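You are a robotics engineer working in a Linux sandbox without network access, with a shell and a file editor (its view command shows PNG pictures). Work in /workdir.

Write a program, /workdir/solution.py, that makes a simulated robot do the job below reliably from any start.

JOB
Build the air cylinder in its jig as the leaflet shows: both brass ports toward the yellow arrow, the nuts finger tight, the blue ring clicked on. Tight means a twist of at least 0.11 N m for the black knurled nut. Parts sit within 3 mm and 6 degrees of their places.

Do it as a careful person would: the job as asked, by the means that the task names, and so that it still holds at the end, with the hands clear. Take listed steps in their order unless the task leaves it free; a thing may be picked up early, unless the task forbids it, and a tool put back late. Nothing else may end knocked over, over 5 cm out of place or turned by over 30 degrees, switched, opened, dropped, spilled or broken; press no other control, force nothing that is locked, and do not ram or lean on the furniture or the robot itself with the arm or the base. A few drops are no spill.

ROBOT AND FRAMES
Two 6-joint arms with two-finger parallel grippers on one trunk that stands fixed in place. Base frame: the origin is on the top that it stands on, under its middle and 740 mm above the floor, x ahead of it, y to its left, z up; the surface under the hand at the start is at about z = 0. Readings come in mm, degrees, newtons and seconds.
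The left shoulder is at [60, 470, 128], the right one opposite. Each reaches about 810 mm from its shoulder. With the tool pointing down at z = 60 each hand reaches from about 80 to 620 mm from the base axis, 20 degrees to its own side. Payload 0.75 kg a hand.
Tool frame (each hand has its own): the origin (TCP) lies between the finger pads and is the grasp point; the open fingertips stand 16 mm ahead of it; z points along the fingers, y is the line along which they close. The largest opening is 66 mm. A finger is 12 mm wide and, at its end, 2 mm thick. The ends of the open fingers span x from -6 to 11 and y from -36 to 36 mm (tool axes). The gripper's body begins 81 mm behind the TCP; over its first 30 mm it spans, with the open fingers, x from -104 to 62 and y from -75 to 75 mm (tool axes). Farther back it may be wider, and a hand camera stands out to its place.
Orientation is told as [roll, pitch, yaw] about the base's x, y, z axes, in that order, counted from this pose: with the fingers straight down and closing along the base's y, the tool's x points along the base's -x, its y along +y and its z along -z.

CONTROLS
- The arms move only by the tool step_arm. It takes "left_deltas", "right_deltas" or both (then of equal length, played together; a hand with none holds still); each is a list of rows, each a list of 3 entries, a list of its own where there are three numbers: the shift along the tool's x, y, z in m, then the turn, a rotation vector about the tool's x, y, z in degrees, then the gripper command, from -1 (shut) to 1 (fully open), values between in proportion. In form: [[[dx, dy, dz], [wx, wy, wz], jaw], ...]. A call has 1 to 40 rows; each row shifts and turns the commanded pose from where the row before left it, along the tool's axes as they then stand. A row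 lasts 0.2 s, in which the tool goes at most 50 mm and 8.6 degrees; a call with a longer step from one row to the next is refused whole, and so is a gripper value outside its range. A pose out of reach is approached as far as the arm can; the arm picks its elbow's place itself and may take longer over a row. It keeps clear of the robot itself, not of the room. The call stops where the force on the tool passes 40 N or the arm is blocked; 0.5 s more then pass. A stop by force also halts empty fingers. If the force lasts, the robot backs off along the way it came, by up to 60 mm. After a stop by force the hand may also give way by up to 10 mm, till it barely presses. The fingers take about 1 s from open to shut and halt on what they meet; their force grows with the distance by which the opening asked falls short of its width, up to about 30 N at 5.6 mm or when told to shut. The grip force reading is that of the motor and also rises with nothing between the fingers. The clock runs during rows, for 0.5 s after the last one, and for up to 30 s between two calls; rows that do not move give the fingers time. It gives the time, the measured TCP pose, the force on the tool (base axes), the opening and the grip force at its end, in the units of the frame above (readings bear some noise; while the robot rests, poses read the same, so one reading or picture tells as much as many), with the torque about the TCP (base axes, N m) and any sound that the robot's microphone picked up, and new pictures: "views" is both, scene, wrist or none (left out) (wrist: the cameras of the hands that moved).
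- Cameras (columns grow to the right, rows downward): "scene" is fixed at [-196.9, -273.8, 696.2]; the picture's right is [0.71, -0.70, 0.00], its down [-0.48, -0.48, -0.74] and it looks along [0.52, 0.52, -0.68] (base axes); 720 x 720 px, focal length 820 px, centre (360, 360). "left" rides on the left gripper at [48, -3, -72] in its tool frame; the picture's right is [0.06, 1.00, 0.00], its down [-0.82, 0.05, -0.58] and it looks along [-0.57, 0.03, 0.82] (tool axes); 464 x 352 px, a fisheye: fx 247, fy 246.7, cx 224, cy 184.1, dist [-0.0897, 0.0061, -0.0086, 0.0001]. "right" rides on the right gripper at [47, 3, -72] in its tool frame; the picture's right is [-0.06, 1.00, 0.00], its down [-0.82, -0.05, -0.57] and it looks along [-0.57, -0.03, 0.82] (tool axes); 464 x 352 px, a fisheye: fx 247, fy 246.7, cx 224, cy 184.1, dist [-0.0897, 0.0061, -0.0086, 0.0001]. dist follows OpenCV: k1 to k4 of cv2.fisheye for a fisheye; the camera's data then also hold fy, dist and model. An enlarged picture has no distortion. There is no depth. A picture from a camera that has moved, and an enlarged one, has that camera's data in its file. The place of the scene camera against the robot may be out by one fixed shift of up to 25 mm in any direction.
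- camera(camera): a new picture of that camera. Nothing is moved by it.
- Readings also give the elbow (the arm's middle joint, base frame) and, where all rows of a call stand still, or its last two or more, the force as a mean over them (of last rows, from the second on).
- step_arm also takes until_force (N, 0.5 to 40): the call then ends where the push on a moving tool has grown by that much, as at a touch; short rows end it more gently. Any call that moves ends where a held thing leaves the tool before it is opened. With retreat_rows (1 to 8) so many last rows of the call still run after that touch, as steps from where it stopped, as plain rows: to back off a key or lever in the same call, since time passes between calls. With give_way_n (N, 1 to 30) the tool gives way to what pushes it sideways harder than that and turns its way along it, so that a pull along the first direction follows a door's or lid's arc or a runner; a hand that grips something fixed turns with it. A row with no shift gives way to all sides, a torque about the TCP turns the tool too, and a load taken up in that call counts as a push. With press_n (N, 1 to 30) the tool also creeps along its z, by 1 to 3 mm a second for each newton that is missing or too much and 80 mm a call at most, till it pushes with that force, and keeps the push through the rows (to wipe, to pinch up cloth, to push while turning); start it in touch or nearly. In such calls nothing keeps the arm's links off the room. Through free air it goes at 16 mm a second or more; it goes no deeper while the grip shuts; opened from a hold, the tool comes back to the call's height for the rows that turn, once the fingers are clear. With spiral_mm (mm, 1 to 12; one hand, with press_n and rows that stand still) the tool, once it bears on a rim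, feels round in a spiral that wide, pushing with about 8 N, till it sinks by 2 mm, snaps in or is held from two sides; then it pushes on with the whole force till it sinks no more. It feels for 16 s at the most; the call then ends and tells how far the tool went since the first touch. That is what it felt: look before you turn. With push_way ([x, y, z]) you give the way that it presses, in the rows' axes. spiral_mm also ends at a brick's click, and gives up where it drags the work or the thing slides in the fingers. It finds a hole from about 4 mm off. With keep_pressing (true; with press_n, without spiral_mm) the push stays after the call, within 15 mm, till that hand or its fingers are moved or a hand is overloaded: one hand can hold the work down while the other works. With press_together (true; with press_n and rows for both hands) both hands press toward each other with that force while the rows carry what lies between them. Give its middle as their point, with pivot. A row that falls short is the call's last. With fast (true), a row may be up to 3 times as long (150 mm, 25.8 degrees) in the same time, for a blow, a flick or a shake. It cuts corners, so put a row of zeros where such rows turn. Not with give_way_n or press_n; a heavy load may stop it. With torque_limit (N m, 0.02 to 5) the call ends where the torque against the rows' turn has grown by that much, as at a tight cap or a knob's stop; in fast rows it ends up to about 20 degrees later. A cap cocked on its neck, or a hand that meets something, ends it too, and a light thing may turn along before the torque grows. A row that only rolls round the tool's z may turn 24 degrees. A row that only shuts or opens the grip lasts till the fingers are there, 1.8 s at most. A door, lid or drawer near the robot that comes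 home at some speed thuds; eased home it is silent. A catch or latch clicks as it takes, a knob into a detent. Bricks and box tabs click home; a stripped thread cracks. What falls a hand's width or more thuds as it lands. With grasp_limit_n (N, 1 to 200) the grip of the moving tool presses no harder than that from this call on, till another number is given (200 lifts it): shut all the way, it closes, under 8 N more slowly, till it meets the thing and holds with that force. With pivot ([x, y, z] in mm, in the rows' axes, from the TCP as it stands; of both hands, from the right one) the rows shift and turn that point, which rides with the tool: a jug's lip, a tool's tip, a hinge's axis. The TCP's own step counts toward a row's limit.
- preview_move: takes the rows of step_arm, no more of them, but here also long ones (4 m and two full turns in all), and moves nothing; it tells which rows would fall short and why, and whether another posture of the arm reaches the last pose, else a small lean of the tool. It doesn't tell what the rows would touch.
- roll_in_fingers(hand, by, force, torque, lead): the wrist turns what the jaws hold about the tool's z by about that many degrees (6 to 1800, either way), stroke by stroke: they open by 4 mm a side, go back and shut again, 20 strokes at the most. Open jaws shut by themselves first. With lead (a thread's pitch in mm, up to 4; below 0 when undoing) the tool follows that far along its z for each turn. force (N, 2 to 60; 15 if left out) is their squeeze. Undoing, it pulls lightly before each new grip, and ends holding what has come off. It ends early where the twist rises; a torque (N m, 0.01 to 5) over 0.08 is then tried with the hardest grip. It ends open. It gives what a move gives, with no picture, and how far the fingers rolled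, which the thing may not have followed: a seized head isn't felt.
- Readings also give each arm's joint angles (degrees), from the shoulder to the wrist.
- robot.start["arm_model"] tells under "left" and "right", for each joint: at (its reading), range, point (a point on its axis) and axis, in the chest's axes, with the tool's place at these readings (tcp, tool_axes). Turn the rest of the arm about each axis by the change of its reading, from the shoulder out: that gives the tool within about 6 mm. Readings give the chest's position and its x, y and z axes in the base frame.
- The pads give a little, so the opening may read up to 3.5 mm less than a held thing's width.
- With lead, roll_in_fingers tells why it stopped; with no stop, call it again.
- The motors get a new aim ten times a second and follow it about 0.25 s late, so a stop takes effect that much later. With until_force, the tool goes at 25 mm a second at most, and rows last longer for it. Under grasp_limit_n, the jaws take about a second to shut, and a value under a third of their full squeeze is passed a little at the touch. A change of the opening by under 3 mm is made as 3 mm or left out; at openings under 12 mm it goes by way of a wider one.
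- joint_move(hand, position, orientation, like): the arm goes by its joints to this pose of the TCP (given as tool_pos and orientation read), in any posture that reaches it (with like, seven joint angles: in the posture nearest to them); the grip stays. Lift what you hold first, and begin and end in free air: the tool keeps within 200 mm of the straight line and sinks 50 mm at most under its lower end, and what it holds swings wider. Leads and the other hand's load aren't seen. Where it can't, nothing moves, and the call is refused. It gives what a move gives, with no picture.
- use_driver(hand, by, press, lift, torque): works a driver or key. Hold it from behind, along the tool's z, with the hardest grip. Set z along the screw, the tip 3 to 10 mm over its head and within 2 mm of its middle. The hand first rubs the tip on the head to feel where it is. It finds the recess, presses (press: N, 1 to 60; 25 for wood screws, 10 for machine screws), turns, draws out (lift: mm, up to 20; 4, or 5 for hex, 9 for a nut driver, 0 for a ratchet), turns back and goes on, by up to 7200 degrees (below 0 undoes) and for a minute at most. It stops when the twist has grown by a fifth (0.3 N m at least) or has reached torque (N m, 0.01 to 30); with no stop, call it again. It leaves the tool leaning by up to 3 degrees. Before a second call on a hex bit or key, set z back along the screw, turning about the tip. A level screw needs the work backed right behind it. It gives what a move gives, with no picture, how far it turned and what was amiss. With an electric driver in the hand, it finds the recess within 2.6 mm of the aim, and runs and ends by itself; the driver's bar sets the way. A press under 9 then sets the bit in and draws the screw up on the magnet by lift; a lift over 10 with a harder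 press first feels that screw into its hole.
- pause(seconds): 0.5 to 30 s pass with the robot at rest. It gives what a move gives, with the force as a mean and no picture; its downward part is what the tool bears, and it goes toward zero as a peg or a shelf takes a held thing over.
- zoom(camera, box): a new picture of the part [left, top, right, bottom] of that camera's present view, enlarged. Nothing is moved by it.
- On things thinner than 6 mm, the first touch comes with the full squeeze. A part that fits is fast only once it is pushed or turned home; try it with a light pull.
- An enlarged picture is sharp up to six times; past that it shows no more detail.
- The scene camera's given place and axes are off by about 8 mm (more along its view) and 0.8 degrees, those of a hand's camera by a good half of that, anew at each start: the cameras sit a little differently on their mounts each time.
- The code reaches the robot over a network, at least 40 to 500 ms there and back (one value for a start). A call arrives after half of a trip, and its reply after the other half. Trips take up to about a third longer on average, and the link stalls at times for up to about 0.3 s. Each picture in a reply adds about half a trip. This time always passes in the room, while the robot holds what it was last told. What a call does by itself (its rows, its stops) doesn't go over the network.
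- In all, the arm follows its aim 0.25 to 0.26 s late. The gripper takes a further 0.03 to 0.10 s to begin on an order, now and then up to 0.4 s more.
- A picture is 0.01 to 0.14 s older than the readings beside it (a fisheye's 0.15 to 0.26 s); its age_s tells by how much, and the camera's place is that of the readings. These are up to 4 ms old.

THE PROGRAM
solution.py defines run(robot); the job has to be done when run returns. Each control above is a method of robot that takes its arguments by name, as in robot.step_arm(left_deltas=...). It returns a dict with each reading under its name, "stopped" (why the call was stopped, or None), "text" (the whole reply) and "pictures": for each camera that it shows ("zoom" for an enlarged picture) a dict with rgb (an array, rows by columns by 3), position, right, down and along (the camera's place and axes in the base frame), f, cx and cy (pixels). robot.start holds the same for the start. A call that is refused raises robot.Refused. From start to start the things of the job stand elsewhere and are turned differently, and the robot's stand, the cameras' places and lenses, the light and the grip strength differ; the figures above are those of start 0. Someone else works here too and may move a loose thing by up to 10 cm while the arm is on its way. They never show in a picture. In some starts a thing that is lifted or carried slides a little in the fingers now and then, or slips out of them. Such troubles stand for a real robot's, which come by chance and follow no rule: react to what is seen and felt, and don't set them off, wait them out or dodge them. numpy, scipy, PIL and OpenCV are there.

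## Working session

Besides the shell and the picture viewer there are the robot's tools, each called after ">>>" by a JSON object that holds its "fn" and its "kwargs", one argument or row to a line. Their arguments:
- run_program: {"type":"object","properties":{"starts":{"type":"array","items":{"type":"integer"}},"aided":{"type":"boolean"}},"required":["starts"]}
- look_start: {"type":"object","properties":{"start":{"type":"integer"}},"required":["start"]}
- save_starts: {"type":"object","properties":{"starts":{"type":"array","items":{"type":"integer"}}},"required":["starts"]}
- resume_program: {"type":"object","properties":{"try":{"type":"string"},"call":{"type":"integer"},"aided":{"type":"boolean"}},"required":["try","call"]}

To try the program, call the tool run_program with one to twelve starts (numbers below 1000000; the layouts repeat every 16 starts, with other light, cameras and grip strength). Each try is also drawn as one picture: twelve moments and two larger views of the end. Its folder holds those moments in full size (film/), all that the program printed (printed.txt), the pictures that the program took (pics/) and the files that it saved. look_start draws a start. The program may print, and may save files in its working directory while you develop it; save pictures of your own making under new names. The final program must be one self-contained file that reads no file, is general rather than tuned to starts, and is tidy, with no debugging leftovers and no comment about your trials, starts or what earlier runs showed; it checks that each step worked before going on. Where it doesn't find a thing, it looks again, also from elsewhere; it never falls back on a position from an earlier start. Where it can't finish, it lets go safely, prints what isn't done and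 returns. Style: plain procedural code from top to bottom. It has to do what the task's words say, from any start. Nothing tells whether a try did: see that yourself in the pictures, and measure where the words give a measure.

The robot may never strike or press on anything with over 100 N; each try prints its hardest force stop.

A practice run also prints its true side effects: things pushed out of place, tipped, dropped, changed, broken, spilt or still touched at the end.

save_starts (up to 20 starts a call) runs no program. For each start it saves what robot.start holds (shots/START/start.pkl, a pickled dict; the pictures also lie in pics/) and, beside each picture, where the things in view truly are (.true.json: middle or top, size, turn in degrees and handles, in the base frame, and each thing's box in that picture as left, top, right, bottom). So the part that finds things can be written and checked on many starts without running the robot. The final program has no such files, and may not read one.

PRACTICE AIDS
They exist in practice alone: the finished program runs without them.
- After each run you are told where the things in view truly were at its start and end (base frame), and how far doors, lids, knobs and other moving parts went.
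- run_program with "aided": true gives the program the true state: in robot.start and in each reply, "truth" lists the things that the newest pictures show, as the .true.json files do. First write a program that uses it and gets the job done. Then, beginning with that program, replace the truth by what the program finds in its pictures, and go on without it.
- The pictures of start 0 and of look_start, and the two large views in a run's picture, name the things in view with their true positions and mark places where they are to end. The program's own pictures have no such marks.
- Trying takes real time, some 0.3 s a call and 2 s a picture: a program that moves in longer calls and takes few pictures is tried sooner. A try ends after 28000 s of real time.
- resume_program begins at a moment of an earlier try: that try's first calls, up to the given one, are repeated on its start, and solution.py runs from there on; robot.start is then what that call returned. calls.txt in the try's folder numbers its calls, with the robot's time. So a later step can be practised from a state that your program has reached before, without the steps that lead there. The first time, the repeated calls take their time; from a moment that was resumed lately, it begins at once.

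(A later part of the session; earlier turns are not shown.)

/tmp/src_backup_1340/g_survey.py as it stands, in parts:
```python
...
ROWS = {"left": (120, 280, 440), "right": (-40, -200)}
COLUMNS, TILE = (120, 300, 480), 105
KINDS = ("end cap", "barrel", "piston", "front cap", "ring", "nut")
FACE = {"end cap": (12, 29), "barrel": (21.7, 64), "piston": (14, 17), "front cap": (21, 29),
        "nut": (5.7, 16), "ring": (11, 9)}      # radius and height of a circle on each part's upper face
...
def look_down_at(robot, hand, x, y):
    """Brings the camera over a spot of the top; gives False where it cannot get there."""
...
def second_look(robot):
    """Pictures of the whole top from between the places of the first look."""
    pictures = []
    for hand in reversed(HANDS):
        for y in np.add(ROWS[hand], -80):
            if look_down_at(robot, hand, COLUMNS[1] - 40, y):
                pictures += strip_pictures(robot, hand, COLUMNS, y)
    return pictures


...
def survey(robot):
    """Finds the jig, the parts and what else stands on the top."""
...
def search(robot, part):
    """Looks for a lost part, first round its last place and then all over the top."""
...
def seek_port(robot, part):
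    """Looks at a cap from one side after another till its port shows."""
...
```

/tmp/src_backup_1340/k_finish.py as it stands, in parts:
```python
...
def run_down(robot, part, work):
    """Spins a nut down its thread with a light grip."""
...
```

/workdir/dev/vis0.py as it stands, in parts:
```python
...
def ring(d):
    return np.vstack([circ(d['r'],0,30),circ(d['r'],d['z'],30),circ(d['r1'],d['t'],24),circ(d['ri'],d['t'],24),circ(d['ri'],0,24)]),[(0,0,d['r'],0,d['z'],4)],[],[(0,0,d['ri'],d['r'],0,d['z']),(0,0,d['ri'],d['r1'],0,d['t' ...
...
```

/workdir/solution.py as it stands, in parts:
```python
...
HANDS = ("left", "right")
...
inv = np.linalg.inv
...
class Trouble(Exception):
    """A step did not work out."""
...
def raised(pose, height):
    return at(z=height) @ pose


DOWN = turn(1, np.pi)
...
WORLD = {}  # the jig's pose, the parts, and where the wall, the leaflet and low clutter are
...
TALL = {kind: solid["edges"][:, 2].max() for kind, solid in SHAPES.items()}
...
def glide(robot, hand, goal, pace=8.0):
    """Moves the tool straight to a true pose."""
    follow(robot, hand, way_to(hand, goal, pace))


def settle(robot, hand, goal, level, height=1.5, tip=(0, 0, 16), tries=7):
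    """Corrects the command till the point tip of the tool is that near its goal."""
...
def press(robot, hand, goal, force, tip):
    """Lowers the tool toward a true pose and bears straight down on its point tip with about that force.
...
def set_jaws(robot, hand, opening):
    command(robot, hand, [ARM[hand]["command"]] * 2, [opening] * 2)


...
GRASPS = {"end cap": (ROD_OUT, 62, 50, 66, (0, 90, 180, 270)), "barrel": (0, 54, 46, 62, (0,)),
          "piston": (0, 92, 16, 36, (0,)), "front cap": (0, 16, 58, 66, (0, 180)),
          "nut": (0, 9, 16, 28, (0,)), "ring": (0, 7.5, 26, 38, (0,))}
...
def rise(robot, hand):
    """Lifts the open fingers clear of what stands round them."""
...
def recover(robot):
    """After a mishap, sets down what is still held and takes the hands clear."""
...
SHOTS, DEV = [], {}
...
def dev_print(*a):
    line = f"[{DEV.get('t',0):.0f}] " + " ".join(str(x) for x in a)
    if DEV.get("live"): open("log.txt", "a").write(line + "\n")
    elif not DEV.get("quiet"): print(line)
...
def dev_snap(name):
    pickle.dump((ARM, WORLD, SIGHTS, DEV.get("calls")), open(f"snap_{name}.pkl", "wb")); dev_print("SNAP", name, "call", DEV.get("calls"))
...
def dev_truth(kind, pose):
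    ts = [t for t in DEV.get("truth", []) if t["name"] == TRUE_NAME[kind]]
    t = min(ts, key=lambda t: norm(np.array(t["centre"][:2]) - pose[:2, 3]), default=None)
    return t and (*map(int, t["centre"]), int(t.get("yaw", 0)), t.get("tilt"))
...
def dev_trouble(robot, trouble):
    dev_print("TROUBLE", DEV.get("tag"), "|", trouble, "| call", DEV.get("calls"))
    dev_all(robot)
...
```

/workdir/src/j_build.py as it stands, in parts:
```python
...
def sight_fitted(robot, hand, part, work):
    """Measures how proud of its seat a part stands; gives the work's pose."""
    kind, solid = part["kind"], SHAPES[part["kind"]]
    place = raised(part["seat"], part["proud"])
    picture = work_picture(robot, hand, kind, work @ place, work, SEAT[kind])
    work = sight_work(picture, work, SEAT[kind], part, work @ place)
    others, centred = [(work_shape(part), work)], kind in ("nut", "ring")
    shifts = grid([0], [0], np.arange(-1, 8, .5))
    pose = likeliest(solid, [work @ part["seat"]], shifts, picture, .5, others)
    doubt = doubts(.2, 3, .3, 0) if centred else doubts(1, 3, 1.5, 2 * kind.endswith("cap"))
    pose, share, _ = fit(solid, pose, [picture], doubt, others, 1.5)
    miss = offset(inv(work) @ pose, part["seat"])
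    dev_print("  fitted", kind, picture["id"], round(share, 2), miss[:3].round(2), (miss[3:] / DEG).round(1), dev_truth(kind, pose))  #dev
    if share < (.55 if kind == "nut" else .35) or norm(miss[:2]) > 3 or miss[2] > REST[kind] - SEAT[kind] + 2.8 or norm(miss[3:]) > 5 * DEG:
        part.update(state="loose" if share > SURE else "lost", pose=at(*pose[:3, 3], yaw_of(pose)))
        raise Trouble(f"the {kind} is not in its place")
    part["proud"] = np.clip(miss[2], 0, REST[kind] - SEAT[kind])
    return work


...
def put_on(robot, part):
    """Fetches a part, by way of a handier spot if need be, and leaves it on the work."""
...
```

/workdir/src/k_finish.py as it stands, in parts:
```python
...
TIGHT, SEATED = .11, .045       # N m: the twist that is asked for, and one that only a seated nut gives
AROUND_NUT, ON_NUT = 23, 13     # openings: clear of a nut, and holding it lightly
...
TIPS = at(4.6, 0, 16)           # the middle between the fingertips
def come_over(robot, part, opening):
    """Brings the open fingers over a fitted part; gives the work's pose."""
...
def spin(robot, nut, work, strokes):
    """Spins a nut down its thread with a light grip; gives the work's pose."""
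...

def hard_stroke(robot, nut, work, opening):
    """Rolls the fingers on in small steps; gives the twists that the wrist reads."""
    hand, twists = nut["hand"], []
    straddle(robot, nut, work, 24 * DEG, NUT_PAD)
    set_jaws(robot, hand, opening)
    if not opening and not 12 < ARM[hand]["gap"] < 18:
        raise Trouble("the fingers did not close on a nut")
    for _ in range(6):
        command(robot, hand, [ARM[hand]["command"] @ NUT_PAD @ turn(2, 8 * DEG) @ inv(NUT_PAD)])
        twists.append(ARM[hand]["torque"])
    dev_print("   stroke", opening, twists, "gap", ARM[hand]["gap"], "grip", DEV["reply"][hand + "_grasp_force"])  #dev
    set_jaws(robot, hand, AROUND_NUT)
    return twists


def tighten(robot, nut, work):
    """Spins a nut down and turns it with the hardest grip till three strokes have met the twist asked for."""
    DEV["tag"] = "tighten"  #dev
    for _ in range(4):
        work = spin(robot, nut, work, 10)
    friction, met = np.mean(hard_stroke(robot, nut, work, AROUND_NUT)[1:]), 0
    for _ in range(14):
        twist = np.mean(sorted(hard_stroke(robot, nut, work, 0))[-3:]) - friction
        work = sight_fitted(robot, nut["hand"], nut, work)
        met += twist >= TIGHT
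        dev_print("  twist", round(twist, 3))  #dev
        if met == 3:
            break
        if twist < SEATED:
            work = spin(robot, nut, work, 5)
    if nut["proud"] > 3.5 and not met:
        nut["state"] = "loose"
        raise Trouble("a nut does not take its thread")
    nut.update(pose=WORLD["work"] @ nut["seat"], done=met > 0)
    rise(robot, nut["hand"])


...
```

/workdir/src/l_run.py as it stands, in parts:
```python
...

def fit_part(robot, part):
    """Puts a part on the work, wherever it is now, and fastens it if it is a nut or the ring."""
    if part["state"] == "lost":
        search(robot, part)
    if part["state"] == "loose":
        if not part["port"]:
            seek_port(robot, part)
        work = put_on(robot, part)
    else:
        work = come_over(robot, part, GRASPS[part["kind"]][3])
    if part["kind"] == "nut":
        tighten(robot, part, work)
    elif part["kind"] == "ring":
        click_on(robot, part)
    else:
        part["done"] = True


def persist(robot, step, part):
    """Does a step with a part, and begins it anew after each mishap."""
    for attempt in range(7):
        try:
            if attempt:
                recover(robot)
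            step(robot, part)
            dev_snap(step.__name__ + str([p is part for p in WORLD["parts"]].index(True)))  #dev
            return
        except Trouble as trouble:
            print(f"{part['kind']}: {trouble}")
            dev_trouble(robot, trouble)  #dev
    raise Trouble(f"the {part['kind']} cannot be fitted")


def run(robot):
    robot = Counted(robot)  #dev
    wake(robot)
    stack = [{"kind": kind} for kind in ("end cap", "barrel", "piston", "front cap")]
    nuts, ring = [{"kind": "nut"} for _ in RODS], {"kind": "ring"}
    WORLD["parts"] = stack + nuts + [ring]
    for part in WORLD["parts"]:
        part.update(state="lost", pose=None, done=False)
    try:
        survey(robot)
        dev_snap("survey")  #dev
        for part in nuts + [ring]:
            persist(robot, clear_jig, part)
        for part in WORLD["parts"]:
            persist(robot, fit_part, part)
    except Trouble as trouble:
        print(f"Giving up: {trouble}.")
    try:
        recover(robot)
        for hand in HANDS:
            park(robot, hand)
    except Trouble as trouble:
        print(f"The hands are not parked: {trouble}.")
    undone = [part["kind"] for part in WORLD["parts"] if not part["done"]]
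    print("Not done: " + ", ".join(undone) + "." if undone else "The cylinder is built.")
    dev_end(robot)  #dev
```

View /workdir/dev/out.png

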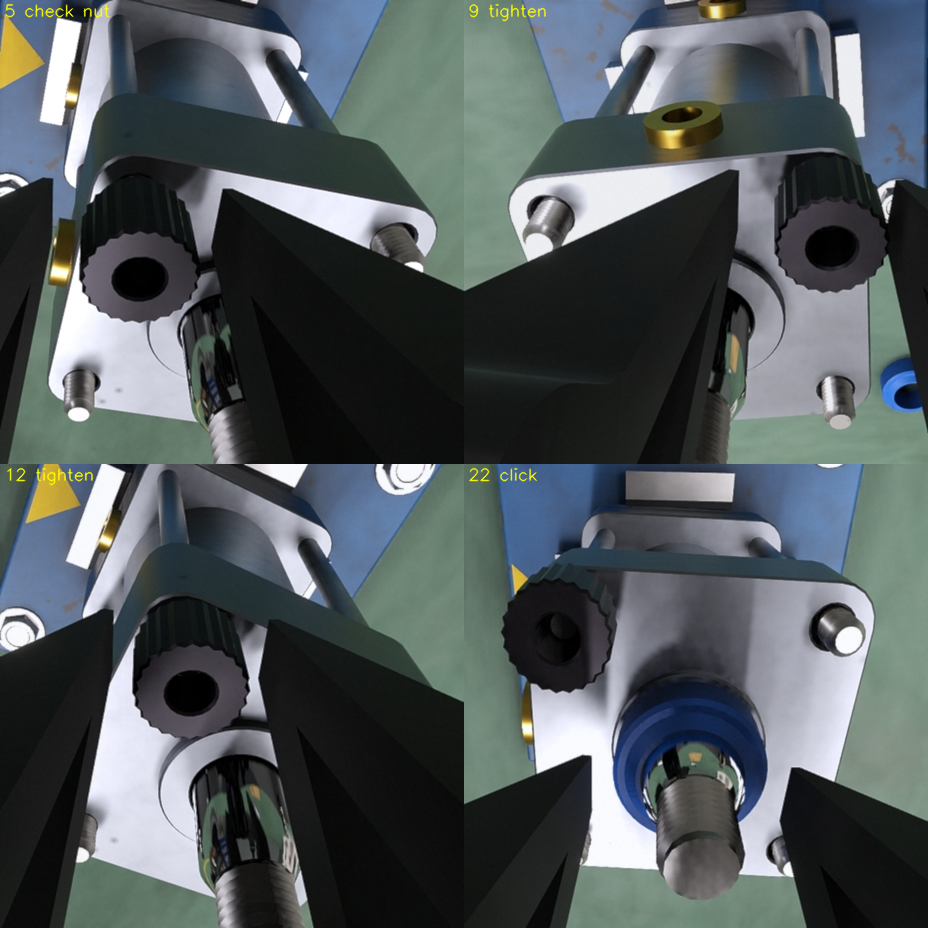

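```bash
cd /workdir; python3 - <<'EOF'
p='src/k_finish.py'; s=open(p).read()
a=s.index('def hard_stroke(')
s=s[:a]+'''def run_down(robot, nut, work):
    """Spins a nut to just short of its seat, so that it does not tip the cap before the others are on."""
    DEV["tag"] = "run down"  #dev
    for batch in range(7):
        work = spin(robot, nut, work, 9)
        if batch >= 3 and nut["proud"] < 3.2:
            nut["pose"] = WORLD["work"] @ nut["seat"]
            return rise(robot, nut["hand"])
    nut["state"] = "loose"
    raise Trouble("a nut does not take its thread")


'''+s[a:]
a=s.index('def tighten('); 
s=s[:a]+'''def tighten(robot, nut):
    """Turns a nut with the hardest grip till three strokes have met the twist that is asked for."""
    DEV["tag"] = "tighten"  #dev
    work = come_over(robot, nut, AROUND_NUT + 3)
    friction = np.mean(hard_stroke(robot, nut, work, AROUND_NUT)[1:])
    twist, met = 0, 0
    for _ in range(12):
        if twist < SEATED:
            work = spin(robot, nut, work, 4)
        twist = np.mean(sorted(hard_stroke(robot, nut, work, 0))[-3:]) - friction
        work = sight_fitted(robot, nut["hand"], nut, work)
        met += twist >= TIGHT
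        dev_print("  twist", round(twist, 3))  #dev
        if met == 3:
            break
    nut["done"] = met > 0
    rise(robot, nut["hand"])


def click_on(robot, ring):
    """Presses the ring with the fingertips till it has snapped down, or till even a firm push sinks it no more."""
    hand, touch = ring["hand"], raised(ring["seat"], TALL["ring"]) @ DOWN @ inv(TIPS)
    DEV["tag"] = "click"  #dev
    work = come_over(robot, ring, 32)
    for force in (19, 22, 25):
        glide(robot, hand, raised(work @ touch, 5), 5)
        work = sight_fitted(robot, hand, ring, work)
        settle(robot, hand, raised(work @ touch, 4), .8, 1.5)
        set_jaws(robot, hand, 19)
        before, _, after = (press(robot, hand, work @ touch, push, TIPS[:3, 3]) for push in (5, force, 5))
        proud = after - (work @ touch @ TIPS)[2, 3]
        dev_print("  ring", round(before - after, 2), round(proud, 2))  #dev
        glide(robot, hand, raised(work @ touch, 4), 4)
        set_jaws(robot, hand, 32)
        work = sight_fitted(robot, hand, ring, work)
        if not -6 < proud < 3:
            raise Trouble("the fingers did not bear on the ring")
        if .5 < before - after < 2:
            break
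    ring["done"] = True
    rise(robot, hand)
'''
open(p,'w').write(s)

p='src/l_run.py'; s=open(p).read()
a=s.index('def fit_part('); b=s.index('def persist(')
s=s[:a]+'''def fit_part(robot, part):
    """Puts a part on the work, wherever it is now; a nut is also spun down."""
    if part["state"] == "lost":
        search(robot, part)
    if part["state"] == "loose":
        if not part["port"]:
            seek_port(robot, part)
        work = put_on(robot, part)
    else:
        work = come_over(robot, part, GRASPS[part["kind"]][3])
    if part["kind"] == "nut":
        run_down(robot, part, work)
    part["done"] = part["kind"] not in ("nut", "ring")


def fasten(robot, part):
    """Tightens a nut or clicks the ring on."""
    if part["state"] != "fitted":
        fit_part(robot, part)
    if part["kind"] == "nut":
        tighten(robot, part)
    else:
        click_on(robot, part)


'''+s[b:]
s=s.replace('''        for part in WORLD["parts"]:
            persist(robot, fit_part, part)
''','''        for part in stack + nuts:
            persist(robot, fit_part, part)
        crosswise = sorted(nuts, key=lambda nut: nut["seat"][0, 3] * nut["seat"][1, 3] > 0)
        for part in crosswise + [ring]:
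            persist(robot, fasten, part)
''')
s=s.replace('''def persist(robot, step, part):
    """Does a step with a part, and begins it anew after each mishap."""
    for attempt in range(7):
        try:
            if attempt:
                recover(robot)
            step(robot, part)
            dev_snap(step.__name__ + str([p is part for p in WORLD["parts"]].index(True)))  #dev
            return
        except Trouble as trouble:
            print(f"{part['kind']}: {trouble}")
            dev_trouble(robot, trouble)  #dev
    raise Trouble(f"the {part['kind']} cannot be fitted")
''','''def persist(robot, step, *part):
    """Does a step, and begins it anew after each mishap."""
    for attempt in range(8):
        try:
            if attempt:
                recover(robot)
            step(robot, *part)
            dev_snap(step.__name__ + "".join(str(k) for k, p in enumerate(WORLD["parts"]) for q in part if p is q))  #dev
            return
        except Trouble as trouble:
            print(f"Mishap: {trouble}.")
            dev_trouble(robot, trouble)  #dev
    raise Trouble("the same step has failed again and again")
''')
s=s.replace('''        survey(robot)
        dev_snap("survey")  #dev
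''','''        persist(robot, survey)
''')
open(p,'w').write(s)

p='src/g_survey.py'; s=open(p).read()
s=s.replace('''    """Pictures of the whole top from between the places of the first look."""
    pictures = []
    for hand in reversed(HANDS):
        for y in np.add(ROWS[hand], -80):
            if look_down_at(robot, hand, COLUMNS[1] - 40, y):
''','''    """Pictures of the whole top, each time from other places between those of the first look."""
    pictures, (ahead, aside) = [], next(SHIFTS)
    for hand in reversed(HANDS):
        for y in np.add(ROWS[hand], aside):
            if look_down_at(robot, hand, COLUMNS[1] + ahead, y):
''')
s=s.replace('''COLUMNS, TILE = (120, 300, 480), 105
''','''COLUMNS, TILE = (120, 300, 480), 105
SHIFTS = itertools.cycle([(-40, -80), (70, -30), (-90, 30), (30, 50)])
''')
open(p,'w').write(s)

p='src/j_build.py'; s=open(p).read()
s=s.replace('''dev_truth(kind, pose))  #dev''','''dev_truth(kind, pose), dev_truth("front cap", pose) if centred else "")  #dev''')
open(p,'w').write(s)
EOF
python3 dev/build.py dev dev/x_guard.py; python3 -m pyflakes solution.py 2>&1 | head
```

```text
1917 lines
python3.13: No module named pyflakes
```

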